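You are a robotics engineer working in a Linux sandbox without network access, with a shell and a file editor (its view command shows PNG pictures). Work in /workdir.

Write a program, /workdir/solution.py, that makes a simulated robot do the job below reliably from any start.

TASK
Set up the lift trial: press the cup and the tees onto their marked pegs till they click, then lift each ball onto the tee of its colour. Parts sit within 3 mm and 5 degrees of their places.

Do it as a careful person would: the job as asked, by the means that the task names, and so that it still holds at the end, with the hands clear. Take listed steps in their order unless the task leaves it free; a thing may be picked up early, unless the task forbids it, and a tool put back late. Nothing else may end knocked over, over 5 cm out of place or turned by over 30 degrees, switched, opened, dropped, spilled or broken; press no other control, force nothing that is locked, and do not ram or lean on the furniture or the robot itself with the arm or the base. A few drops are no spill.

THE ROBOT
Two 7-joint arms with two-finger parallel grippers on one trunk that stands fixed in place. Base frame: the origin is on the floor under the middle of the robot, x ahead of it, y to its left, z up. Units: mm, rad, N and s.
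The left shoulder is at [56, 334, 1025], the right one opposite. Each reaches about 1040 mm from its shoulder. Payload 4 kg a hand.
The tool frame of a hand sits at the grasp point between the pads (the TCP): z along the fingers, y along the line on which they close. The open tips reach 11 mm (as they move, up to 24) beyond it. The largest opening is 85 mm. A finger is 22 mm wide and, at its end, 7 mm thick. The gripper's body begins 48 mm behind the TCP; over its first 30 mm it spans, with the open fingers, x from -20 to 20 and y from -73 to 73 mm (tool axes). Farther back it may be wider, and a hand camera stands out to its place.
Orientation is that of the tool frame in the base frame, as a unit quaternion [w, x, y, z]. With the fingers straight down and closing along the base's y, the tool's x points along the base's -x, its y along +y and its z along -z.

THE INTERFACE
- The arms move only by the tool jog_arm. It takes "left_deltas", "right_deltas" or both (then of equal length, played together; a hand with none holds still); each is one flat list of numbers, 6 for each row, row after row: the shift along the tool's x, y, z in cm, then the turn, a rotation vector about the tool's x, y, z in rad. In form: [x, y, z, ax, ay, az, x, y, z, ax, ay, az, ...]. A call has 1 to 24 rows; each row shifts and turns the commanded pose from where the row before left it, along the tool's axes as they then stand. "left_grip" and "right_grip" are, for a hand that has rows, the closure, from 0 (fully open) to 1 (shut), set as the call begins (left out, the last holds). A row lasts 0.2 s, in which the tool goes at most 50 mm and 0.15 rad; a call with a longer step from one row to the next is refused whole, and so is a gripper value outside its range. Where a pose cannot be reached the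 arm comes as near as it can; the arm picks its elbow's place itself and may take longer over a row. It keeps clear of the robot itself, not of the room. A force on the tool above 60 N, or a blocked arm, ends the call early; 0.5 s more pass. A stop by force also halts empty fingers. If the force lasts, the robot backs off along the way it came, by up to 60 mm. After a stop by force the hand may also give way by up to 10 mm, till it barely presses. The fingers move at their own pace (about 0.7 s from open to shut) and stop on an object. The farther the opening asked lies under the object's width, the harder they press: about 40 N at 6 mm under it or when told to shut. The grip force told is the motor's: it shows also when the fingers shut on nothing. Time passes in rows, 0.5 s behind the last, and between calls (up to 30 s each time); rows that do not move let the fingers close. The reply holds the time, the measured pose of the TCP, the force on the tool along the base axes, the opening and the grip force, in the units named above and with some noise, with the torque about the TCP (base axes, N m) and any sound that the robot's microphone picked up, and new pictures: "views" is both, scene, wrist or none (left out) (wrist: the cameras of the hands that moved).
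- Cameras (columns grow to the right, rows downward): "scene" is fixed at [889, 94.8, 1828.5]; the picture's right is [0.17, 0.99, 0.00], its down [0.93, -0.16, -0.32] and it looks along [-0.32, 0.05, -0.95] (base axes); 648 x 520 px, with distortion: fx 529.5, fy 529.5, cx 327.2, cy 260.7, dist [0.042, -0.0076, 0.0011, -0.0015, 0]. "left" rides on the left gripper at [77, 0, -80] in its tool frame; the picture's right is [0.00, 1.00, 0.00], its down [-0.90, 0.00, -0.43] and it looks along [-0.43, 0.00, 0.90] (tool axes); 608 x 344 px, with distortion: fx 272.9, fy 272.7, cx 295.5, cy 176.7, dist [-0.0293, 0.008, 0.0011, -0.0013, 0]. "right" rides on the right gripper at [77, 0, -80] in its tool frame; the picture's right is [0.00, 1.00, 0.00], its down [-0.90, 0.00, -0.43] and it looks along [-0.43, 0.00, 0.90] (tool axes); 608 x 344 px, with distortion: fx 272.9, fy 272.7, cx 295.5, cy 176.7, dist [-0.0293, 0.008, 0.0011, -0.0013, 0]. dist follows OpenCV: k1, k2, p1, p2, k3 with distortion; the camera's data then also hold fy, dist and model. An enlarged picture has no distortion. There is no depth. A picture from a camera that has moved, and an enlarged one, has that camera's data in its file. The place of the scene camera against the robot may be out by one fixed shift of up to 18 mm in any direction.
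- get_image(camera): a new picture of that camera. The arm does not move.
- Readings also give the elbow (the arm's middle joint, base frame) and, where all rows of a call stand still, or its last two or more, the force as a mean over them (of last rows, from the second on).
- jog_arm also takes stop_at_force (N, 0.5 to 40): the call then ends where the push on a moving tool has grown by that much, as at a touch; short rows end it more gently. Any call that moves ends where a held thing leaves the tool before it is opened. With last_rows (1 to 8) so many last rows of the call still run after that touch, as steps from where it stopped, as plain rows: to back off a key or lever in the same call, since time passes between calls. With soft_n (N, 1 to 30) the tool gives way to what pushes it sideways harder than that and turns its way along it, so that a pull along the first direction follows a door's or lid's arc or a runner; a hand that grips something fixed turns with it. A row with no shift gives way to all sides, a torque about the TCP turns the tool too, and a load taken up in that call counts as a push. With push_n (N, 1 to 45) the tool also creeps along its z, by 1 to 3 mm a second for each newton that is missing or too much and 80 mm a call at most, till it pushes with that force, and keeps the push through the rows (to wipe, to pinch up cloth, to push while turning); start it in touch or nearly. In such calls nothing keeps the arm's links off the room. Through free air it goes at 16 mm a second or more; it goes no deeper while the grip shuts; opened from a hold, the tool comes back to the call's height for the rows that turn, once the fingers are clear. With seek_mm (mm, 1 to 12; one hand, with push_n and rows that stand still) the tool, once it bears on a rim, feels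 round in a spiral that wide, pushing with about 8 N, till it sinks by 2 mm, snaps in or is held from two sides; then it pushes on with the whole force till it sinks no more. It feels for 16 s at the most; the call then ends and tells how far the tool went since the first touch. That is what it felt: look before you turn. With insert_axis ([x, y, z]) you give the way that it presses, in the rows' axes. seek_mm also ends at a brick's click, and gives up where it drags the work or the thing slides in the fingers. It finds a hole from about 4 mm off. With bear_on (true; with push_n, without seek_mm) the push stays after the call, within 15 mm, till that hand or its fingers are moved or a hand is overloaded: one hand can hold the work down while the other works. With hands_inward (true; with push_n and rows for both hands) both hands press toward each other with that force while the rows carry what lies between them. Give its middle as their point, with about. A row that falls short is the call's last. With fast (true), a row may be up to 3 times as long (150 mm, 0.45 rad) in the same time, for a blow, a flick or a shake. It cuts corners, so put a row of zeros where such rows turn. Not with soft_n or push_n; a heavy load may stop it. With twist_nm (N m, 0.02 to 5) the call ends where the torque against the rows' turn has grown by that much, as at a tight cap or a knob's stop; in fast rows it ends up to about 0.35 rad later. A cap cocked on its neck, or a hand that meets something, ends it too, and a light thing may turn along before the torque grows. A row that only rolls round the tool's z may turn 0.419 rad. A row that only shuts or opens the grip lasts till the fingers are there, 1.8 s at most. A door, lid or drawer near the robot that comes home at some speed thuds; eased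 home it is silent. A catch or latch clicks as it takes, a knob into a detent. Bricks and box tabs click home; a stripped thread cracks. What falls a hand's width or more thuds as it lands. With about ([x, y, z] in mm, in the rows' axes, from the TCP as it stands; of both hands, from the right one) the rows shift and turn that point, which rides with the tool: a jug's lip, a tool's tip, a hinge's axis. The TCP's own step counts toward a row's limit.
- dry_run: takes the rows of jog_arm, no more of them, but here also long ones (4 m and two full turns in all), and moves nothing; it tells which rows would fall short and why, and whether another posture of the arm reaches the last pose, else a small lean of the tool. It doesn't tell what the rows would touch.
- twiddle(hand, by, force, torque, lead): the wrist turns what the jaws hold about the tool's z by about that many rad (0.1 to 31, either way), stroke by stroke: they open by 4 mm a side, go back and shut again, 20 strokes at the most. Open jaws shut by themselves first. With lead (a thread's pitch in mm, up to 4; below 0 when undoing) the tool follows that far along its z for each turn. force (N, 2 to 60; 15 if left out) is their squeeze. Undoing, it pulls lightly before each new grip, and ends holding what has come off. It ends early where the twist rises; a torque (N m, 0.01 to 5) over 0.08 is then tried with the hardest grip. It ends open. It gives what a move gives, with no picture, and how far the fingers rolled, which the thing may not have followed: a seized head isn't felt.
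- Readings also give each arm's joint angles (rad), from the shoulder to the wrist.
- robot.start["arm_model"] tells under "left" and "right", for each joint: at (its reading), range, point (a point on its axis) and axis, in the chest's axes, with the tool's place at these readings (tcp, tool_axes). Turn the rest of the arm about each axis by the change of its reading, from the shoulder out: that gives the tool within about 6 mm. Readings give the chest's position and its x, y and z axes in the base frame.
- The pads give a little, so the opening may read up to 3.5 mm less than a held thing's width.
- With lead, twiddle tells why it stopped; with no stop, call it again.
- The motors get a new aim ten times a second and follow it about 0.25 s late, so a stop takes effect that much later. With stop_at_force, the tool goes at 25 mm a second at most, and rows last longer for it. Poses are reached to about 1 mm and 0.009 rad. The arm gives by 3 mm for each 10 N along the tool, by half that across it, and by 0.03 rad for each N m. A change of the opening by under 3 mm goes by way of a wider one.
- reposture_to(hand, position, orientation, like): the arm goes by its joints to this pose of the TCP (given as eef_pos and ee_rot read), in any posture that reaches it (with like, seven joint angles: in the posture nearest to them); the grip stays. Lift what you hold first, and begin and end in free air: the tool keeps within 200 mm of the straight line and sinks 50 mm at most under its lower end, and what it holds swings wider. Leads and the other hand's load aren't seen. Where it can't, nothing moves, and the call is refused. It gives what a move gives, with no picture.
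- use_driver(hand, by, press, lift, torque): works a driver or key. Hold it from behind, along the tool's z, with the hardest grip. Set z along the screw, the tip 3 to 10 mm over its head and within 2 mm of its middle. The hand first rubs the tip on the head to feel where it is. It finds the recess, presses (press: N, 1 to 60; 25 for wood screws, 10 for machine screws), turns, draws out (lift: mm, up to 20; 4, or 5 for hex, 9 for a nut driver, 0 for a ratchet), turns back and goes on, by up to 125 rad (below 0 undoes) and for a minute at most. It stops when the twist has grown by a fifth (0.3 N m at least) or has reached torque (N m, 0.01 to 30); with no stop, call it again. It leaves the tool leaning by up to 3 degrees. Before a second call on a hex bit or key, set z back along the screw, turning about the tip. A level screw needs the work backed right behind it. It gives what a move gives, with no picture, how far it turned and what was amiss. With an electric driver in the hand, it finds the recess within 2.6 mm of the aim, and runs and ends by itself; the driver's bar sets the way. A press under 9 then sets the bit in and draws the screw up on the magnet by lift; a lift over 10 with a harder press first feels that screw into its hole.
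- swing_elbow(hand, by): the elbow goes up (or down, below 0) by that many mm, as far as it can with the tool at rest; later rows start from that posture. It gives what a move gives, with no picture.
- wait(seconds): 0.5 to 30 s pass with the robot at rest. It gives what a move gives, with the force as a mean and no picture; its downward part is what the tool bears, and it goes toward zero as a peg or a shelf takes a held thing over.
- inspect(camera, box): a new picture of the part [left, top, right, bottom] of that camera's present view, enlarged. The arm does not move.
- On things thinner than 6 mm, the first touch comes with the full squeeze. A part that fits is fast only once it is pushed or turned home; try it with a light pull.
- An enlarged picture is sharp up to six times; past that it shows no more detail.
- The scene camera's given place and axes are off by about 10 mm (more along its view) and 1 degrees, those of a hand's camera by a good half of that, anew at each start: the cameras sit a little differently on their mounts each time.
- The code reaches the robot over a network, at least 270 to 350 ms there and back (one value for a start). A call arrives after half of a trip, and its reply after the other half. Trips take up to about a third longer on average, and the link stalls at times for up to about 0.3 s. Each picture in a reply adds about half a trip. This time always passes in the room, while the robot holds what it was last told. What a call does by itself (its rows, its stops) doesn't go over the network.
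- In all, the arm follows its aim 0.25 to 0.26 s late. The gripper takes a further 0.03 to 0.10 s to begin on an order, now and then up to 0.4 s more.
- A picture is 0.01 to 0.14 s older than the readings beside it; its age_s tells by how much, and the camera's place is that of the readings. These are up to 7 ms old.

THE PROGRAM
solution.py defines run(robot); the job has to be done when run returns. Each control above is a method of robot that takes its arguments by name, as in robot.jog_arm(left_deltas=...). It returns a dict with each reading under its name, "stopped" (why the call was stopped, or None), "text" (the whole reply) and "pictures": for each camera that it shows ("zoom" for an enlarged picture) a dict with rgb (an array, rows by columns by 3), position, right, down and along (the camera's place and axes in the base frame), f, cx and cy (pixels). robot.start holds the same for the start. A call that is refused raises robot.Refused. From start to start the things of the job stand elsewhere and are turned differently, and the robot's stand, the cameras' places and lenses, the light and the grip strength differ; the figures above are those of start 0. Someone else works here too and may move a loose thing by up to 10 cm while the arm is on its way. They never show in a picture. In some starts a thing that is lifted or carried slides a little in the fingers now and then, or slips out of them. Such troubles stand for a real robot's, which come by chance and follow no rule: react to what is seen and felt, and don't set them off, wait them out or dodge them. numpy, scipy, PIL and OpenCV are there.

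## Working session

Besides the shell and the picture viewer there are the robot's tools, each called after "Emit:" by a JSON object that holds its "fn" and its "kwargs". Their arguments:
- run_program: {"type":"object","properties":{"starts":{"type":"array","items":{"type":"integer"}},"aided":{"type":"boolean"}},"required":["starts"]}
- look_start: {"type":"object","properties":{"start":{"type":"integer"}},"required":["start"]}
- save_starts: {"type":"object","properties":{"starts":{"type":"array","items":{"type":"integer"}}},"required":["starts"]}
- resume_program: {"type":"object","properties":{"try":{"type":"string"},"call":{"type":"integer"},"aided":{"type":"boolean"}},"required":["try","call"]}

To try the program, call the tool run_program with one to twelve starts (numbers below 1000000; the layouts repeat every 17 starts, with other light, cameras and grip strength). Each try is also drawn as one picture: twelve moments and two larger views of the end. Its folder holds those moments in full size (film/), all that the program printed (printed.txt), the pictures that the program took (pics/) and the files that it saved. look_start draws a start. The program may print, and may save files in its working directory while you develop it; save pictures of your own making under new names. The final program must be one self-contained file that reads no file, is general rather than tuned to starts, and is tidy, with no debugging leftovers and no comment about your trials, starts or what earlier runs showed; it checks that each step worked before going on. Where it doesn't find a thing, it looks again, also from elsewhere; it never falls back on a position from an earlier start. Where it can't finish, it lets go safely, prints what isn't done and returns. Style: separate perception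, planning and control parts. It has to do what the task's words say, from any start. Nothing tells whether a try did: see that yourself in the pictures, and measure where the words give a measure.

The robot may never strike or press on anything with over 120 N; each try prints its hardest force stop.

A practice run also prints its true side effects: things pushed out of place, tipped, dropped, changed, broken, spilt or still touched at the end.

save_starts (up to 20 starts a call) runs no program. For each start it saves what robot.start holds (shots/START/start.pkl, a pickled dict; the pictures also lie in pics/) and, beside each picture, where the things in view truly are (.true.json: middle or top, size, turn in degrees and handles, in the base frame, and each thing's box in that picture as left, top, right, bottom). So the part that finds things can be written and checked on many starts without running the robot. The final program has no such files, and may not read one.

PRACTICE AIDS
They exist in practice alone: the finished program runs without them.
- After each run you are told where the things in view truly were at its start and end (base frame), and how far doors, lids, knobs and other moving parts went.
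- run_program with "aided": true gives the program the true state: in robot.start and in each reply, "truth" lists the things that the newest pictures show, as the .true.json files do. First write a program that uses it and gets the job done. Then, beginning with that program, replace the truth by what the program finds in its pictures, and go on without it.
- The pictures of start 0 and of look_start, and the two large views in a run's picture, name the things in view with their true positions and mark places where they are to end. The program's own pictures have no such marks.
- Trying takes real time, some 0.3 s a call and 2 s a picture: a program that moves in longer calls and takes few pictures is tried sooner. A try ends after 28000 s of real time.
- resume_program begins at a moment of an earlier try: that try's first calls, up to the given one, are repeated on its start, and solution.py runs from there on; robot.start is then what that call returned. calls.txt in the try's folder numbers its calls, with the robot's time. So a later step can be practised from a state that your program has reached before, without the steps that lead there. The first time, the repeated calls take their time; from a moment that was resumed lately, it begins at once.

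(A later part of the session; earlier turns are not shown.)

View /workdir/v/a10.png

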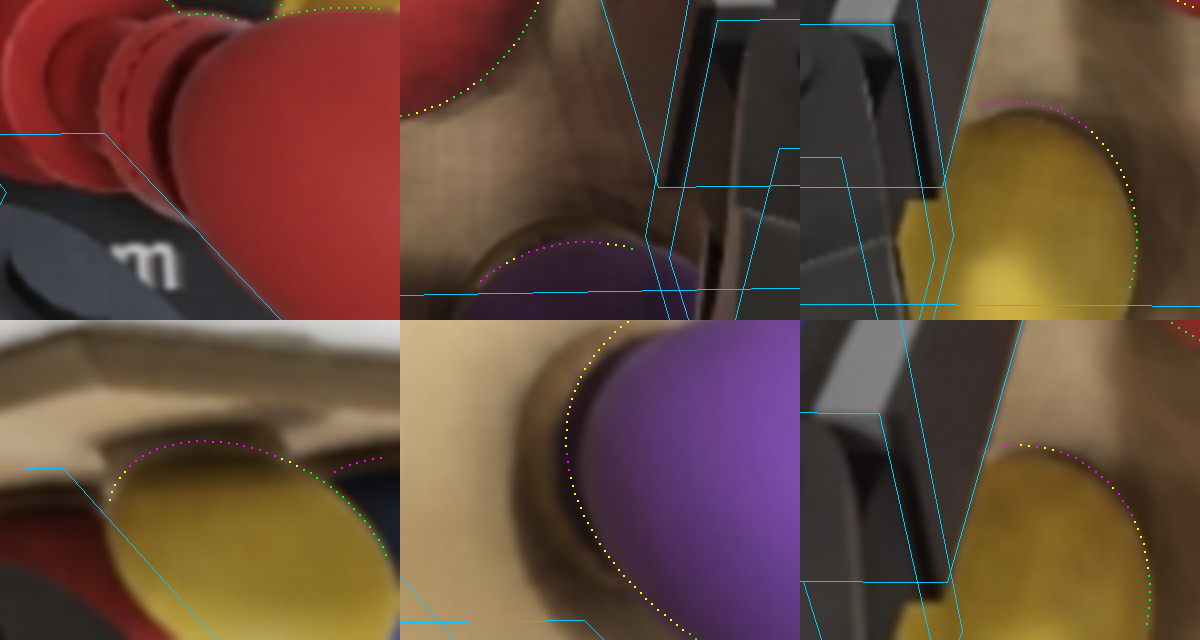

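```bash
cd /workdir; wc -l src/main.py; sed -n 1,420p src/main.py
```

```text
1585 src/main.py
"""Sets up the lift trial: clicks the cup and the tees onto their pegs, then puts each ball on its tee.

Lengths are in mm and in the robot's base frame unless said otherwise. A pose of a hand is
[x, y, z, heading, tilt]: the fingers close along a level line and lean by the tilt toward the
heading (both in degrees), and the hand's camera is on the heading's side.
"""
import contextlib
import copy
import itertools
import math
from typing import NamedTuple

import cv2
import numpy as np
from numpy.linalg import norm
from scipy import ndimage
from scipy.spatial.transform import Rotation

# ======================================================================================
# The kit
# ======================================================================================

UP = np.array([0.0, 0.0, 1.0])
TEE_HEIGHTS = {"red": 35, "yellow": 60, "green": 85, "blue": 110, "purple": 135}
PEG_PLACES = {"red": 0, "yellow": 58, "green": 116, "blue": 174, "purple": 232, "black": 300}
PEG_HEIGHT = 11.7
DISC_RADIUS = 19
FOOT_HEIGHT = 12
SEAT_DEPTH = 3.3  # how far a ball sinks into a tee's ring


def unit(vector):
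    return vector / norm(vector)


def circle(axis, count=48):
    """Points on the unit circle round an axis."""
    side = unit(np.cross(axis, UP if abs(axis[2]) < 0.9 else (1.0, 0.0, 0.0)))
    angles = np.linspace(0, 2 * math.pi, count, endpoint=False)[:, None]
    return np.cos(angles) * side + np.sin(angles) * np.cross(axis, side)


def level_direction(heading):
    return np.array([math.cos(math.radians(heading)), math.sin(math.radians(heading)), 0.0])


def heading_of(vector):
    return math.degrees(math.atan2(vector[1], vector[0]))


class Body:
    """A rigid thing with an origin and an axis. The origin is None while its place is not known."""

    def __init__(self, name, colour):
        self.name, self.colour = name, colour
        self.origin, self.axis = None, UP
        self.placed = False  # whether it sits where the job wants it
        self.hint = None  # where to look first when it is lost

    def at(self, origin, axis=UP):
        twin = copy.copy(self)
        twin.origin, twin.axis = origin, axis
        return twin

    def moved(self, turn, shift):
        return self.at(turn @ self.origin + shift, turn @ self.axis)

    def squared(self):
        """A copy of a thing that is given in tool axes, centred and lined up between the pads."""
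        return self.at(self.origin * (1, 0, 1), unit(self.axis * (1, 0, 1)))

    def take_place_of(self, twin):
        self.origin, self.axis = twin.origin, twin.axis

    def lose(self):
        self.hint, self.origin, self.placed = self.middle, None, False

    @property
    def lost(self):
        return self.origin is None

    @property
    def upright(self):
        return self.axis[2] > 0.97

    @property
    def on_end(self):
        """Whether it stands, either way up."""
        return abs(self.axis[2]) > 0.97


class Stack(Body):
    """Cylinders (radius, from, to) along the axis; the origin is the middle of the underside."""

    def __init__(self, name, colour, cylinders, grips=()):
        super().__init__(name, colour)
        self.cylinders = cylinders
        self.grips = grips  # level along the axis and width of the places to hold it by, from the top down
        self.height = cylinders[-1][2]
        self.width = 2 * cylinders[-1][0]
        self.radius = max(radius for radius, _, _ in cylinders)

    def flipped(self):
        return self.at(self.origin + self.height * self.axis, -self.axis)

    @property
    def middle(self):
        return self.origin + self.axis * self.height / 2

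    @property
    def foot(self):
        """The point of its support that it rests on."""
        return self.origin if self.upright else np.array([*self.middle[:2], self.surface()[:, 2].min()])

    def solids(self, _eye):
        ring = circle(self.axis)
        return [np.vstack([self.origin + radius * ring + self.axis * end for end in ends])
                for radius, *ends in self.cylinders]

    def surface(self):
        ring = circle(self.axis, 20)
        return np.vstack([self.origin + radius * ring + self.axis * level
                          for radius, low, high in self.cylinders
                          for level in np.linspace(low, high, 2 + int((high - low) / 10))])

    def distance(self, points):
        along = (points - self.origin) @ self.axis
        off = norm(points - self.origin - along[:, None] * self.axis, axis=1)
        return np.min([np.hypot(np.maximum(off - radius, 0), along - np.clip(along, low, high))
                       for radius, low, high in self.cylinders], axis=0)


class Ball(Body):
    """A ball; the origin is its middle."""

    radius = 20.0
    width = height = 2 * radius
    grips = ((0, width),)

    @property
    def middle(self):
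        return self.origin

    @property
    def foot(self):
        return self.origin - self.radius * UP

    def solids(self, eye):
        sight = self.origin - eye
        share = min(self.radius ** 2 / (sight @ sight), 1.0)
        return [self.origin - share * sight + self.radius * math.sqrt(1 - share) * circle(unit(sight))]

    def surface(self):
        ring = circle(UP, 20)
        return np.vstack([self.origin + self.radius * (math.cos(angle) * ring + math.sin(angle) * UP)
                          for angle in np.linspace(-math.pi / 2, math.pi / 2, 11)])

    def distance(self, points):
        return norm(points - self.origin, axis=1) - self.radius


class Plate(Body):
    """A flat block on the table; the origin lies on its top and the axis runs along it."""

    def __init__(self, name, colour, along, across, thickness):
        super().__init__(name, colour)
        self.along, self.across, self.thickness = along, across, thickness

    def point(self, along, across=0.0, up=0.0):
        return self.origin + along * self.axis + across * np.cross(UP, self.axis) + up * UP

    @property
    def middle(self):
        return self.point(np.mean(self.along))

    def coordinates(self, point):
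        return np.array([self.axis, np.cross(UP, self.axis)]) @ (point - self.origin)

    def lies_under(self, point):
        along, across = self.coordinates(point)
        return self.along[0] < along < self.along[1] and self.across[0] < across < self.across[1]

    def in_front(self, point, margin):
        """The place nearest to a point that is alongside the plate, on the robot's side, by a margin or more."""
        along, across = self.coordinates(point)
        low, high = np.add(self.across, (-margin, margin))
        across = min(across, low) if self.coordinates(np.zeros(3))[1] < 0 else max(across, high)
        return self.point(np.clip(along, *np.add(self.along, (-margin, margin))), across)

    def solids(self, _eye):
        corners = itertools.product(self.along, self.across, (-self.thickness, 0))
        return [np.array([self.point(*corner) for corner in corners])]

    def surface(self):
        steps = [np.linspace(low, high, (high - low) // 8) for low, high in (self.along, self.across)]
        return self.point(*(grid.reshape(-1, 1) for grid in np.meshgrid(*steps)))


class Board(Plate):
    """The trial board; the origin is the foot of the red peg."""

    def __init__(self):
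        super().__init__("board", "black", (-35, 335), (-44, 37), 11.3)

    def lose(self):
        self.hint = self.middle

    @property
    def lost(self):
        return self.origin is None or self.hint is not None

    def peg(self, colour):
        return self.point(PEG_PLACES[colour])

    def surface(self):
        pegs = [self.peg(colour) + PEG_HEIGHT * UP + 6 * circle(UP, 8) for colour in PEG_PLACES]
        return np.vstack([super().surface(), *pegs])


def make_tee(colour):
    top = TEE_HEIGHTS[colour]
    cylinders = [(16, 0, FOOT_HEIGHT), (10, FOOT_HEIGHT, top - 7), (14, top - 7, top)]
    stem = [(top / 2, 20)] if top > 50 else []
    return Stack(f"{colour} tee", colour, cylinders, [(top - 3.5, 28), *stem, (FOOT_HEIGHT / 2, 32)])


def make_cup():
    return Stack("cup", "black", [(20, 0, FOOT_HEIGHT), (28, FOOT_HEIGHT, 66)], [(53, 56), (25, 56)])


# ======================================================================================
# Perception: pictures, the outlines of the kit in them, and what is known of the table
# ======================================================================================

# Middle of the hue, half its range (degrees) and least saturation, with the table taken as white.
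HUES = {"red": (358, 14, 0.38), "yellow": (55, 16.5, 0.42), "green": (125, 38, 0.22),
        "blue": (224, 19, 0.32), "purple": (275, 27, 0.25)}
GAMMA = 2.2
BENCH = ((400, 1000), (-650, 650))  # x and y of the part of the room that the hands can serve
USUAL_TABLE_HEIGHT = 730.0  # where the search for the board begins; its height is then measured

# How far a fit is expected to shift (x, y, z) and turn (about x, y, z, in rad) what it fits.
SLIDING = (20, 20, 0, 0, 0, 0.1)
LEVEL = (30, 30, 30, 0, 0, 0.1)
STANDING = (20, 20, 0.3, 0, 0, 0)
LYING = (20, 20, 4, 0.1, 0.1, 0.4)
ROLLING = (20, 20, 10, 0, 0, 0)
IN_HAND = (4, 0.5, 2, 0.005, 0.05, 0.005)
MOUNT_SLACK = (6, 6, 12, 0.01, 0.01, 0.01)

# How far from an outline a fit seeks edges, round after round.
NEAR_REACHES = (10, 7, 4, 3, 2)
FAR_REACHES = (24, 18, 14, *NEAR_REACHES)

GOOD_MATCH, FAIR_MATCH, NO_MATCH = 0.8, 0.55, 0.25  # shares of an outline that lie on edges
CLEARLY_BETTER = 0.03  # the least gain in that share for which a part's ends are taken to be swapped
LEAST_POINTS, LEAST_OUTLINE = 14, 45  # how many points and how much length of an outline it takes to judge it
POINT_SPACING = 2  # pixels between the points of an outline


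class Camera:
    """What is learnt about one camera: the error of its mount and the colour of the table in it."""

    def __init__(self, name):
        self.name = name
        self.on_hand = name != "scene"
        self.mount = np.zeros(6)  # shift and rotation vector, in the camera's axes
        self.slack = np.array(MOUNT_SLACK) * (1 if self.on_hand else 2)
        self.whites = []

    def nudge(self, change):
        self.mount = self.mount + change

    def learn_white(self, rgb):
        pixels = rgb[::4, ::4].reshape(-1, 3).astype(float)
        high, low = pixels.max(axis=1), pixels.min(axis=1)
        table = (low > 0.64 * high) & (high > 0.7 * np.percentile(high, 97))
        if table.mean() > 0.1 or not self.whites:
            self.whites.append(np.median(pixels[table] if table.any() else pixels, axis=0))
        return np.median(self.whites, axis=0)


def bounds(pixels, margin=0):
    return (pixels.min(axis=0) - margin).tolist() + (pixels.max(axis=0) + margin).tolist()


def profiles(images, pixels, normals, steps):
    """The values of each image at these steps along the normal of each pixel."""
    probes = (pixels[:, None] + normals[:, None] * steps[:, None]).T[::-1]
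    return np.array([ndimage.map_coordinates(image, probes, float, order=1, mode="nearest").T for image in images])


class Patch:
    """The picture of one convex solid: a convex polygon that knows its corners in space."""

    def __init__(self, view, points):
        pixels = view.project(points)
        order = cv2.convexHull(pixels.astype(np.float32), returnPoints=False)[:, 0]
        self.points, self.pixels = points[order], pixels[order]
        sides = np.roll(self.pixels, -1, axis=0) - self.pixels
        self.lengths = np.maximum(norm(sides, axis=1), 1e-9)
        self.normals = sides[:, ::-1] * (1, -1) / self.lengths[:, None]
        self.offsets = (self.normals * self.pixels).sum(axis=1)
        self.box = bounds(pixels)
        self.range = norm(points.mean(axis=0) - view.eye)
        self.top = points[:, 2].max()

    def overlaps(self, box):
        return self.box[0] < box[2] and box[0] < self.box[2] and self.box[1] < box[3] and box[1] < self.box[3]

    def covers(self, pixels, margin):
        return (pixels @ self.normals.T - self.offsets).max(axis=1) < margin

    def rim(self):
        """Points in space that lie evenly round the patch, and the normals there."""
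        ends = np.cumsum(self.lengths)
        marks = np.linspace(0, ends[-1], int(np.clip(ends[-1] / POINT_SPACING, 8, 400)), endpoint=False)
        side = np.searchsorted(ends, marks, side="right")
        to_go = ((ends[side] - marks) / self.lengths[side])[:, None]
        points = to_go * self.points[side] + (1 - to_go) * np.roll(self.points, -1, axis=0)[side]
        return points, self.normals[side]


class View:
    """One picture, with its camera's geometry and the parts of the robot that may be in it."""

    def __init__(self, picture, camera, robot_solids):
        self.camera, self.robot_solids = camera, robot_solids
        self.told_eye = np.array(picture["position"], float)
        told_axes = np.column_stack([picture["right"], picture["down"], picture["along"]])
        self.told_axes = Rotation.from_matrix(told_axes).as_matrix()
        self.focal = np.array([picture["f"], picture.get("fy", picture["f"])], float)
        self.centre = np.array([picture["cx"], picture["cy"]], float)
        self.distortion = np.array(picture.get("dist", np.zeros(5)), float)
        self.size = np.array(picture["rgb"].shape[1::-1])
        balanced = (picture["rgb"] / camera.learn_white(picture["rgb"])).astype(np.float32)
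        hsv = cv2.cvtColor(cv2.GaussianBlur(balanced, (0, 0), 0.6), cv2.COLOR_RGB2HSV)
        self.hue, self.saturation, self.value = cv2.split(hsv)
        self.light = cv2.split(cv2.GaussianBlur(balanced ** GAMMA, (0, 0), 0.6))
        self.layers, self.known_patches = {}, {}

    # Geometry

    @property
    def eye(self):
        return self.told_eye + self.told_axes @ self.camera.mount[:3]

    @property
    def axes(self):
        return self.told_axes @ cv2.Rodrigues(self.camera.mount[3:])[0]

    def depth(self, points):
        return (points - self.eye) @ self.axes[:, 2]

    def project(self, points):
        local = (points - self.eye) @ self.axes
        flat = local[:, :2] / np.maximum(local[:, 2:], 1.0)
        k1, k2, p1, p2, k3 = self.distortion
        x, y = np.clip(flat, -1.5, 1.5).T
        r2 = x * x + y * y
        skew = np.column_stack([2 * p1 * x * y + p2 * (r2 + 2 * x * x), 2 * p2 * x * y + p1 * (r2 + 2 * y * y)])
        return (flat * (1 + r2 * (k1 + r2 * (k2 + r2 * k3)))[:, None] + skew) * self.focal + self.centre

    def cast(self, pixels, height):
        """Where the rays through these pixels meet the level plane at that height."""
        flat = ((pixels - self.centre) / self.focal).reshape(-1, 1, 2)
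        flat = cv2.undistortPoints(flat, np.eye(3), self.distortion)[:, 0]
        rays = np.column_stack([flat, np.ones(len(flat))]) @ self.axes.T
        return self.eye + rays * (height - self.eye[2]) / np.minimum(rays[:, 2:], -0.05)

    def shows(self, pixels, border=3):
        return ((pixels > border) & (pixels < self.size - 1 - border)).all(axis=1)

    def patches(self, body=None):
        """The patches of a body, or of the robot if none is given."""
        key = (self.camera.mount.tobytes(), body and (body.name, body.origin.tobytes(), body.axis.tobytes()))
        if key not in self.known_patches:
            solids = body.solids(self.eye) if body else self.robot_solids
            self.known_patches[key] = [Patch(self, solid) for solid in solids if self.depth(solid).min() > 5]
        return self.known_patches[key]

    # Colour

    def layer(self, colour):
        """Where the picture has this colour (0 or 1), and how strong the colour is there."""
        if colour not in self.layers:
            if colour == "black":
                dark = self.value < np.clip(0.72 * cv2.dilate(self.value, np.ones((11, 11))), 0.45, 0.7)
                member = dark & ((self.saturation < 0.35) | (self.value < 0.15))
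                tone = -np.minimum(self.value, 1.0)
            else:
                middle, spread, least = HUES[colour]
                near = abs((self.hue - middle + 180) % 360 - 180) < spread
                member = near & (self.saturation > least) & (self.value > 0.1)
                tone = near * self.saturation * self.value
            self.layers[colour] = member.astype(np.uint8), tone
        return self.layers[colour]

    def blobs(self, colour, least_width, height, others):
        """The pixels of each blot of a colour on the bench that the known bodies do not explain."""
        mask = self.layer(colour)[0].copy()
        alike = [patch for other in others if other.colour == colour for patch in self.patches(other)]
        for patch in alike + (self.patches() if colour == "black" else []):
            cv2.fillConvexPoly(mask, np.clip(patch.pixels, -5000, 5000).round().astype(np.int32), 0)
        span = max(3, round(0.4 * least_width * self.focal[0] / max(self.eye[2] - height, 100)))
        mask = cv2.morphologyEx(mask, cv2.MORPH_OPEN, cv2.getStructuringElement(cv2.MORPH_ELLIPSE, (span, span)))
        count, labels, stats, centres = cv2.connectedComponentsWithStats(mask)
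        return [np.argwhere(labels == label)[:, ::-1].astype(float) for label in range(1, count)
                if stats[label, cv2.CC_STAT_AREA] > 2 * span ** 2
                and on_bench(self.cast(centres[label], height)[0])]

    def share_of(self, colour, pixels):
        columns, rows = pixels[self.shows(pixels)].round().astype(int).T
        return self.layer(colour)[0][rows, columns].sum() / max(len(rows), 1)

    def contrast(self, body):
        """How much more of the body's colour the picture has at its place than round it; None if out of view."""
        points, normals = self.outline(body)
        if not len(points):
            return None
```

```bash
cd /workdir; sed -n 420,900p src/main.py
```

```text
            return None
        around = self.project(points) + 14 * normals * self.scale(points)[:, None]
        return self.share_of(body.colour, self.project(body.surface()[::3])) - self.share_of(body.colour, around)

    def is_bare(self, points):
        pixels = self.project(points)
        columns, rows = pixels.round().astype(int).T
        return self.shows(pixels).all() and ((self.value[rows, columns] > 0.55)
                                             & (self.saturation[rows, columns] < 0.25)).all()

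    # Outlines

    def outline(self, body):
        """Points in space that make up the body's outline, with the outward normals in the picture."""
        patches = self.patches(body)
        points, normals = [np.empty((0, 3))], [np.empty((0, 2))]
        for patch in (patch for patch in patches if patch.overlaps((0, 0, *self.size))):
            rim, outward = patch.rim()
            pixels = self.project(rim)
            keep = self.shows(pixels)
            for other in patches:
                if other is not patch:
                    keep &= ~other.covers(pixels, 0.5)
            points.append(rim[keep])
            normals.append(outward[keep])
        return np.vstack(points), np.vstack(normals)

    def hides(self, body, points, pixels, others):
        """Which of the body's points are behind something, or in front of something of its own colour."""
        hidden = ~self.shows(pixels)
        box, ranges = bounds(pixels, 3), norm(points - self.eye, axis=1)
        for patch in self.patches():
            if patch.overlaps(box):
                hidden |= patch.covers(pixels, 3)
        for other in others:
            for patch in self.patches(other):
                if patch.overlaps(box):
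                    in_front = (patch.range < ranges) & (patch.top > points[:, 2] + 1)
                    hidden |= patch.covers(pixels, 2) & (in_front | (other.colour == body.colour))
        return hidden

    def edges(self, body, others, reach):
        """The outline's points that are in view, their normals, and how many pixels farther out the
        picture has an edge of the body's colour (NaN where there is none within reach, in mm)."""
        points, normals = self.outline(body)
        if len(points):
            seen = ~self.hides(body, points, self.project(points), others)
            points, normals = points[seen], normals[seen]
        if not len(points):
            return points, normals, np.empty(0)
        pixels = self.project(points)
        span = max(3.0, reach * self.scale(points).mean())
        steps = np.arange(-span - 2.5, span + 2.75, 0.5)
        member, tone = profiles(self.layer(body.colour), pixels, normals, steps)
        fall = -ndimage.gaussian_filter1d(tone, 1.5, order=1)[:, 5:-5]
        colour_ends = member[:, 10:] < 0.5
        if body.colour == "black":  # its shadow passes for black too, but is lighter
            colour_ends |= tone[:, :-10] - tone[:, 10:] > 0.12
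        fall *= (member[:, :-10] > 0.5) & colour_ends
        offsets = steps[5 + np.argmax(fall / (1 + (steps[5:-5] / span) ** 2), axis=1)]
        offsets += self.to_steepest(pixels + normals * offsets[:, None], normals)
        false = self.hides(body, points, pixels + normals * offsets[:, None], others)
        return points, normals, np.where((fall.max(axis=1) > 0) & ~false, offsets, np.nan)

    def to_steepest(self, pixels, normals):
        """How far it is from pixels near an edge, along the normals, to where the light changes most."""
        steps = np.arange(-3, 3.25, 0.5)
        light = profiles(self.light, pixels, normals, steps)
        contrast = light[..., -3] - light[..., 2]
        slope = np.maximum(ndimage.gaussian_filter1d((light * contrast[..., None]).sum(axis=0), 1, order=1), 1e-9)
        shifts = np.zeros(len(pixels))
        for _ in range(3):
            weights = slope * np.exp(-0.5 * ((steps - shifts[:, None]) / 1.2) ** 2)
            shifts = weights @ steps / weights.sum(axis=1)
        return shifts

    def scale(self, points):
        """Pixels to a millimetre at these points."""
        return self.focal[0] / self.depth(points)

    def pulls(self, points, normals):
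        """How many pixels the points go along their normals for each millimetre along the base's axes."""
        local = (points - self.eye) @ self.axes
        nearing = (normals * local[:, :2]).sum(axis=1) / local[:, 2]
        return self.scale(points)[:, None] * np.column_stack([normals, -nearing]) @ self.axes.T


def on_bench(point):
    return all(low < value < high for value, (low, high) in zip(point, BENCH))


class Group:
    """Bodies that a fit moves as one, about a pivot and within a slack along some axes, with any riders."""

    def __init__(self, bodies, slack, pivot, axes=np.eye(3), riders=()):
        self.bodies, self.slack, self.pivot, self.axes, self.riders = bodies, slack, pivot, axes, riders

    def nudge(self, change):
        turn, pivot = cv2.Rodrigues(self.axes @ change[3:])[0], self.pivot + self.axes @ change[:3]
        for body in (*self.bodies, *self.riders):
            body.take_place_of(body.moved(turn, pivot - turn @ self.pivot))
        self.pivot = pivot


def loose_group(thing, turning=True):
    """A loose thing with the freedom that it has on what is under it."""
    slack = ROLLING if isinstance(thing, Ball) else LYING if turning and not thing.on_end else STANDING
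    return Group([thing], slack, thing.middle)


def wrench(levers, pulls, axes):
    return np.hstack([pulls @ axes, np.cross(levers, pulls) @ axes])


def robust_step(slopes, misses, total, width):
    """The least-squares step that makes up the misses, heeds little those far beyond the width, and keeps
    the total of all steps small."""
    step, weights = np.zeros_like(total), np.ones_like(misses)
    for _ in range(6):
        weighted = slopes.T * weights
        step = np.linalg.solve(weighted @ slopes + np.eye(len(total)), weighted @ misses - total)
        weights = 1 / (1 + ((misses - slopes @ step) / width) ** 2)
    return step


class Finding(NamedTuple):
    """A copy of a thing at a place where pictures show it, and how well they do."""

    sure: bool
    share: float
    twin: Body

    def rank(self):
        return self.sure, self.share


class World:
    """What is known about the board and the things of the job, and how pictures bring it up to date."""

    def __init__(self):
        self.board = Board()
        self.rest = Plate("ball rest", "wood", (-85, 85), (-54, 54), 14)
        self.discs = [Stack(f"{colour} disc", colour, [(DISC_RADIUS, 0, 0)]) for colour in TEE_HEIGHTS]
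        self.tees = {colour: make_tee(colour) for colour in TEE_HEIGHTS}
        self.parts = [make_cup(), *self.tees.values()]
        self.balls = [Ball(f"{colour} ball", colour) for colour in TEE_HEIGHTS]
        self.things = self.balls + self.parts
        self.table = USUAL_TABLE_HEIGHT
        self.overview = None  # a scene picture with the arms out of the way
        self.snags = []  # where fingertips have met something unforeseen

    # What is where

    def goal(self, thing):
        """Where the thing's foot belongs."""
        rise = TEE_HEIGHTS[thing.colour] - SEAT_DEPTH if isinstance(thing, Ball) else 0
        return self.board.peg(thing.colour) + rise * UP

    def at_goal(self, thing):
        return thing.at(self.goal(thing) + (thing.radius * UP if isinstance(thing, Ball) else 0))

    def is_at_goal(self, thing):
        return thing.upright and norm(thing.foot - self.goal(thing)) < 4

    def goal_is_free(self, thing):
        room = self.at_goal(thing)
        return all(room.distance(other.surface()).min() > 1 for other in self.things
                   if other is not thing and not other.lost and not other.placed)

    def floor(self, point):
        return self.board.origin[2] if self.board.lies_under(point) else self.table

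    def others(self, body):
        return [other for other in (self.board, *self.discs, *self.things)
                if other.origin is not None and other.name != body.name]

    def obstacles(self, thing):
        """Points on all that a hand has to keep clear of while it handles a thing."""
        bodies = [body for body in self.others(thing) if body not in self.discs]
        if not self.rest.lost and not self.rest.lies_under(thing.middle):
            bodies.append(self.rest)
        return np.vstack([body.surface() for body in bodies] + self.snags)

    def marks(self):
        """The coloured bodies that move with the board."""
        return self.discs + [thing for thing in self.things if thing.placed and thing.colour != "black"]

    def put_board(self, origin, axis):
        self.board.origin, self.board.axis = origin, axis
        self.table = origin[2] - self.board.thickness
        for disc in self.discs:
            disc.origin = self.board.peg(disc.colour)
        for thing in self.things:
            if thing.placed:
                thing.take_place_of(self.at_goal(thing))

    def put_rest(self):
        """Places the ball rest under the balls, if they lie in their two rows."""
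        spots = np.array([ball.origin[:2] for ball in self.balls if not ball.lost], np.float32).reshape(-1, 2)
        if len(spots) == len(self.balls):
            middle, sides, turn = cv2.minAreaRect(spots)
            if max(sides) < self.rest.along[1] - self.rest.along[0]:
                self.rest.origin = np.array([*middle, self.table + self.rest.thickness])
                self.rest.axis = level_direction(turn + 90 * (sides[0] < sides[1]))

    def free_spots(self, near, radius):
        """Bare places on the table, the nearest first."""
        steps = np.arange(-270, 271, 30)
        spots = [np.array([near[0] + dx, near[1] + dy, self.table]) for dx in steps for dy in steps]
        pattern = np.vstack([share * radius * circle(UP, 12) for share in (0.3, 0.65, 1)])
        spots = [spot for spot in spots if on_bench(spot) and self.overview.is_bare(spot + pattern)]
        return sorted(spots, key=lambda spot: norm(spot - near))

    # Fitting outlines to edges

    def match(self, bodies, views, lenience=1.0):
        """The share of the bodies' visible outline that lies on edges; None if too little is in view."""
        shares, length = [], 0
        for body, view in itertools.product(bodies, views):
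            points, _, offsets = view.edges(body, self.others(body), 3 * lenience)
            tolerance = lenience * (1 + 0.7 * view.scale(points))
            shares.extend(np.nan_to_num(np.exp(-0.5 * (offsets / tolerance) ** 2)))
            length += (POINT_SPACING / view.scale(points)).sum()
        return np.mean(shares) if len(shares) >= LEAST_POINTS and length >= LEAST_OUTLINE else None

    def fit(self, groups, views, cameras=(), reaches=NEAR_REACHES):
        """Moves the groups, and corrects the mounts of the cameras given, till the outlines lie on the edges."""
        movers = [*groups, *cameras]
        slack = np.concatenate([mover.slack for mover in movers])
        total = np.concatenate([np.zeros(6 * len(groups)), *(camera.mount / camera.slack for camera in cameras)])
        for reach in reaches:
            slopes, misses = [], []
            for group, view in itertools.product(groups, views):
                for body in group.bodies:
                    points, normals, offsets = view.edges(body, self.others(body), reach)
                    hit = np.isfinite(offsets)
                    pulls = view.pulls(points[hit], normals[hit])
                    slope = np.zeros((hit.sum(), len(movers), 6))
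                    slope[:, movers.index(group)] = wrench(points[hit] - group.pivot, pulls, group.axes)
                    if view.camera in cameras:
                        slope[:, movers.index(view.camera)] = -wrench(points[hit] - view.eye, pulls, view.axes)
                    slopes.append(slope.reshape(-1, len(slack)) * slack)
                    misses.append(offsets[hit])
            step = robust_step(np.vstack(slopes), np.concatenate(misses), total, 0.4 * reach)
            total += step
            for mover, change in zip(movers, (step * slack).reshape(-1, 6)):
                mover.nudge(change)

    def settled(self, thing, views, turning=True):
        """A copy of a loose thing, fitted to the pictures; a lying one may be kept from turning."""
        twin = copy.copy(thing)
        if thing.on_end and not isinstance(thing, Ball):
            level = self.floor(thing.middle) + (0 if thing.upright else thing.height)
            twin = thing.at(np.append(thing.middle[:2], level), np.sign(thing.axis[2]) * UP)
        self.fit([loose_group(twin, turning)], views)
        return twin.at(twin.origin + max(self.table - twin.foot[2], 0) * UP, twin.axis)

    # The board

    def spot_board(self, view):
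        """A rough place of the board from a row of coloured blots at the pegs' spacing, or None."""
        spots = []
        for colour in TEE_HEIGHTS:
            height = self.table + self.board.thickness + self.tees[colour].placed * TEE_HEIGHTS[colour] / 2
            spots += [(PEG_PLACES[colour], view.cast(blob.mean(axis=0), height)[0, :2])
                      for blob in view.blobs(colour, 20, height, [])]
        best, best_votes = None, 3.0
        for (place_a, spot_a), (place_b, spot_b) in itertools.combinations(spots, 2):
            if place_a != place_b and abs(norm(spot_b - spot_a) / (place_b - place_a) - 1) < 0.15:
                axis = unit(spot_b - spot_a)
                origin = (spot_a + spot_b - (place_a + place_b) * axis) / 2
                votes = sum(1 / (1 + (norm(origin + place * axis - spot) / 10) ** 4) for place, spot in spots)
                if votes > best_votes:
                    origin = np.append(origin, self.table + self.board.thickness)
                    best, best_votes = self.board.at(origin, np.append(axis, 0)), votes
        return best

    def fit_board(self, views, slack=SLIDING, cameras=(), groups=(), reaches=NEAR_REACHES):
        board = Group(self.marks(), slack, self.board.middle, riders=[self.board])
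        self.fit([board, *groups], views, cameras, reaches)
        self.put_board(self.board.origin, self.board.axis)

    def find_board(self, views, slack=SLIDING, cameras=()):
        """Finds the board anew; tells whether that worked, and leaves the old place if not."""
        before = self.board.origin, self.board.axis
        for board in filter(None, map(self.spot_board, views)):
            self.put_board(board.origin, board.axis)
            self.fit_board(views, slack, cameras, reaches=FAR_REACHES)
            if (self.match(self.marks(), views) or 0) > FAIR_MATCH:
                return True
            for camera in cameras:
                camera.mount = np.zeros(6)
        if before[0] is not None:
            self.put_board(*before)
        return False

    def check_board(self, views):
        """Finds the board again if the pictures show that it has moved; it is lost if that fails."""
        share = self.match(self.marks(), views, 2)
        if share is None and not self.board.lost:
            return
        if (share or 0) > FAIR_MATCH or self.find_board(views):
            self.board.hint = None
        elif (share or 0) < NO_MATCH:
            self.board.lose()

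    def calibrate(self, hand_views, scene_view):
        """Finds the board and the things, and corrects all cameras' mounts by them; tells whether that worked."""
        for camera, views in itertools.groupby(hand_views, lambda view: view.camera):
            if not self.find_board(list(views), LEVEL, [camera]):
                return False
        self.fit_board(hand_views, LEVEL)
        if (self.match(self.discs, hand_views) or 0) < GOOD_MATCH:
            return False
        views, self.overview = [*hand_views, scene_view], scene_view
        board = self.spot_board(scene_view)
        if board:
            scene_view.camera.mount[:3] += scene_view.told_axes.T @ (self.board.middle - board.middle)
        self.fit_board(views, LEVEL, [scene_view.camera], reaches=FAR_REACHES)
        self.update(views)
        groups = [loose_group(thing) for thing in self.things if not thing.lost]
        self.fit_board(views, LEVEL, [scene_view.camera], groups)
        self.put_rest()
        return True

    # The loose things

    def guesses(self, thing, views, lying):
        """Rough places of a thing: one for each blot of its colour, or several if it may be lying."""
        rise = thing.radius if lying else thing.height / 2
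        for view in views:
            for blob in view.blobs(thing.colour, 0.7 * thing.width, self.table + rise, self.others(thing)):
                floor = self.floor(view.cast(blob.mean(axis=0), self.table + rise)[0])
                spots = view.cast(blob[::len(blob) // 300 + 1], floor + rise)
                middle = spots.mean(axis=0)
                if isinstance(thing, Ball):
                    yield thing.at(view.cast(blob.mean(axis=0), floor + rise + 7)[0])
                elif not lying:
                    yield thing.at(middle - rise * UP)
                else:
                    long_way = heading_of(np.linalg.svd(spots - middle, full_matrices=False)[2][0])
                    squat = thing.height < 3 * thing.radius
                    for turn, slope in itertools.product(range(0, 360, 45 if squat else 180), (0, 0.7)[:1 + squat]):
                        axis = unit(level_direction(long_way + turn) + slope * UP)
                        yield thing.at(middle + 8 * slope * UP - axis * thing.height / 2, axis)

    def likely_guesses(self, thing, views, lying):
        """The thing's last place, then the guesses at which its colour stands out and its outline suits best."""
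        rated = {}
        for guess in [*([] if lying else [self.at_goal(thing)]), *self.guesses(thing, views, lying)]:
            if not any(norm(guess.middle - other.middle) < 5 and guess.axis @ other.axis > 0.99 for other in rated):
                contrasts = [contrast for contrast in (view.contrast(guess) for view in views) if contrast is not None]
                rated[guess] = sum(contrasts) / (len(contrasts) + 1)
        likely = sorted((guess for guess in rated if rated[guess] > 0.08), key=rated.get)[-40:]
        likely.sort(key=lambda guess: -rated[guess] - (self.match([guess], views, 4) or 0))
        return likely if thing.lost or thing.on_end == lying else [thing, *likely]

    def right_way_round(self, thing, views):
        """A fitted thing as it is, or with its ends swapped if that suits the pictures clearly better."""
        if isinstance(thing, Ball):
            return thing
        twin = self.settled(thing.flipped(), views)
        gain = (self.match([twin], views) or 0) - (self.match([thing], views) or 0)
        return twin if gain > CLEARLY_BETTER else thing

    def finding(self, thing, twin, views):
        """Judges a fitted place of a thing. It takes two pictures to be sure of one far from its last place."""
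        share = self.match([twin], views) or 0
        near = not thing.lost and norm(twin.middle - thing.middle) < 130
        witnesses = ((self.match([twin], [view]) or 0) > FAIR_MATCH for view in views)
        return Finding(share > FAIR_MATCH and (near or sum(witnesses) > 1), share, twin)

    def best_finding(self, thing, views):
        best = Finding(False, 0, None)
        for lying in (False,) if isinstance(thing, Ball) else (False, True):
            guesses = self.likely_guesses(thing, views, lying)[:10 if lying else 4]
            findings = [self.finding(thing, self.settled(guess, views), views) for guess in guesses]
            if findings:
                twin = self.right_way_round(max(findings, key=Finding.rank).twin, views)
                best = max(best, self.finding(thing, twin, views), key=Finding.rank)
            if best.sure and best.share > GOOD_MATCH:
                break
        return best

    def search(self, thing, views):
        """Looks for a thing all over the pictures; tells whether it was found. A doubtful place is kept as a hint."""
        sure, share, twin = self.best_finding(thing, views)
        if sure:
            home = self.at_goal(thing)
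            thing.placed = (thing.placed or isinstance(thing, Ball)) and norm(twin.middle - home.middle) < 15
            thing.take_place_of(home if thing.placed else twin)
        elif share > FAIR_MATCH:
            thing.hint = twin.middle
        return sure

    def update(self, views, held=None):
        """Checks all that is known against new pictures, and finds again what has moved."""
        self.check_board(views)
        for thing in self.things:
            if self.board.lost or thing is held:
                continue
            if thing.lost:
                self.search(thing, views)
                continue
            share = self.match([thing], views, 2)
            if share is None or share > FAIR_MATCH or self.search(thing, views):
                continue
            clicked = thing.placed and not isinstance(thing, Ball)
            if share < NO_MATCH and not clicked:
                thing.lose()

    def adopt(self, thing, twin, view):
        """Moves a thing to a fitted place that the picture bears out; False if it speaks against both places."""
        share = self.match([twin], [view])
        if (share or 0) > FAIR_MATCH:
            thing.take_place_of(twin)
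        return share is None or (self.match([thing], [view]) or 0) > FAIR_MATCH

    def refine(self, thing, view, turning):
        """Measures a loose thing closely; False if it is not there."""
        twin = self.settled(thing, [view], turning)
        return self.adopt(thing, self.right_way_round(twin, [view]) if turning else twin, view)

    def refine_held(self, thing, view, grasp_point, tool_axes):
        """Measures how a thing sits in the fingers; False if it is not near where it should be."""
        twin = copy.copy(thing)
        slack = IN_HAND[:3] + (0, 0, 0) if isinstance(thing, Ball) else IN_HAND
        self.fit([Group([twin], slack, grasp_point, tool_axes)], [view])
        return self.adopt(thing, twin, view)


# ======================================================================================
# Planning: poses and routes that are in reach and keep clear of things
# ======================================================================================

WRIST_SETBACK = 309  # from the wrist's joint to the grasp point
ARM_SPAN = (350, 715)  # from the shoulder to the wrist's joint
CAMERA_PLACE = np.array([77.0, 0.0, -80.0])
CAMERA_SIGHT = np.array([-0.43, 0.0, 0.90])
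WORK_TILT = 30
UPRIGHT_TILTS = (10, 72)  # the tilts at which a hand may stand a thing up
TRAVEL_HEIGHT = 228  # over the table: the fingers pass over a ball on the tallest tee
HOVER = 50  # over a grasp: the fingers are above the thing
FINGER_WIDTH, FINGERTIP_MARGIN = 22, 2.5
SPARE_OPENING = 13
LEAST_CLEARANCE, AMPLE_CLEARANCE = 1.5, 10


def make_pose(position, heading, tilt):
    return np.array([*position, heading, tilt], float)


def raised(pose, rise):
    return pose + (0, 0, rise, 0, 0)


def tool_axes(pose):
    ahead, tilt = level_direction(pose[3]), math.radians(pose[4])
    return np.column_stack([math.cos(tilt) * ahead + math.sin(tilt) * UP, (ahead[1], -ahead[0], 0),
                            math.sin(tilt) * ahead - math.cos(tilt) * UP])


def finger_reach(opening):
    """How far the fingertips stand beyond the grasp point."""
    return np.interp(opening, (28, 40, 56, 70, 85), (24, 22.5, 20, 16, 11))


def hand_boxes(opening):
    """Boxes round the half of a hand that has y > 0, in tool axes: lower and upper bounds of x, y and z."""
    pad, tip = opening / 2, finger_reach(opening)
    return np.array([(-11, 11, pad, pad + 7, tip - 6, tip),
                     (-11, 11, pad, pad + 14, tip - 37, tip - 6),
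                     (-19, 19, pad, pad + 20, tip - 50, tip - 36),
                     (-14, 14, pad, pad + 34, tip - 60, tip - 42),
                     (-15, 15, pad, pad / 2 + 55, tip - 80, tip - 55),
                     (-20, 20, 0, 71, tip - 104, tip - 72),
                     (-20, 20, 0, 42, -100, -48),
                     (-40, 40, 0, 40, -320, -100),
                     (-59, -35, 0, 22, -121, -81),
                     (35, 98, 0, 18, -125, -79),
                     (30, 82, 0, 52, -180, -135)], float).reshape(-1, 3, 2)
```

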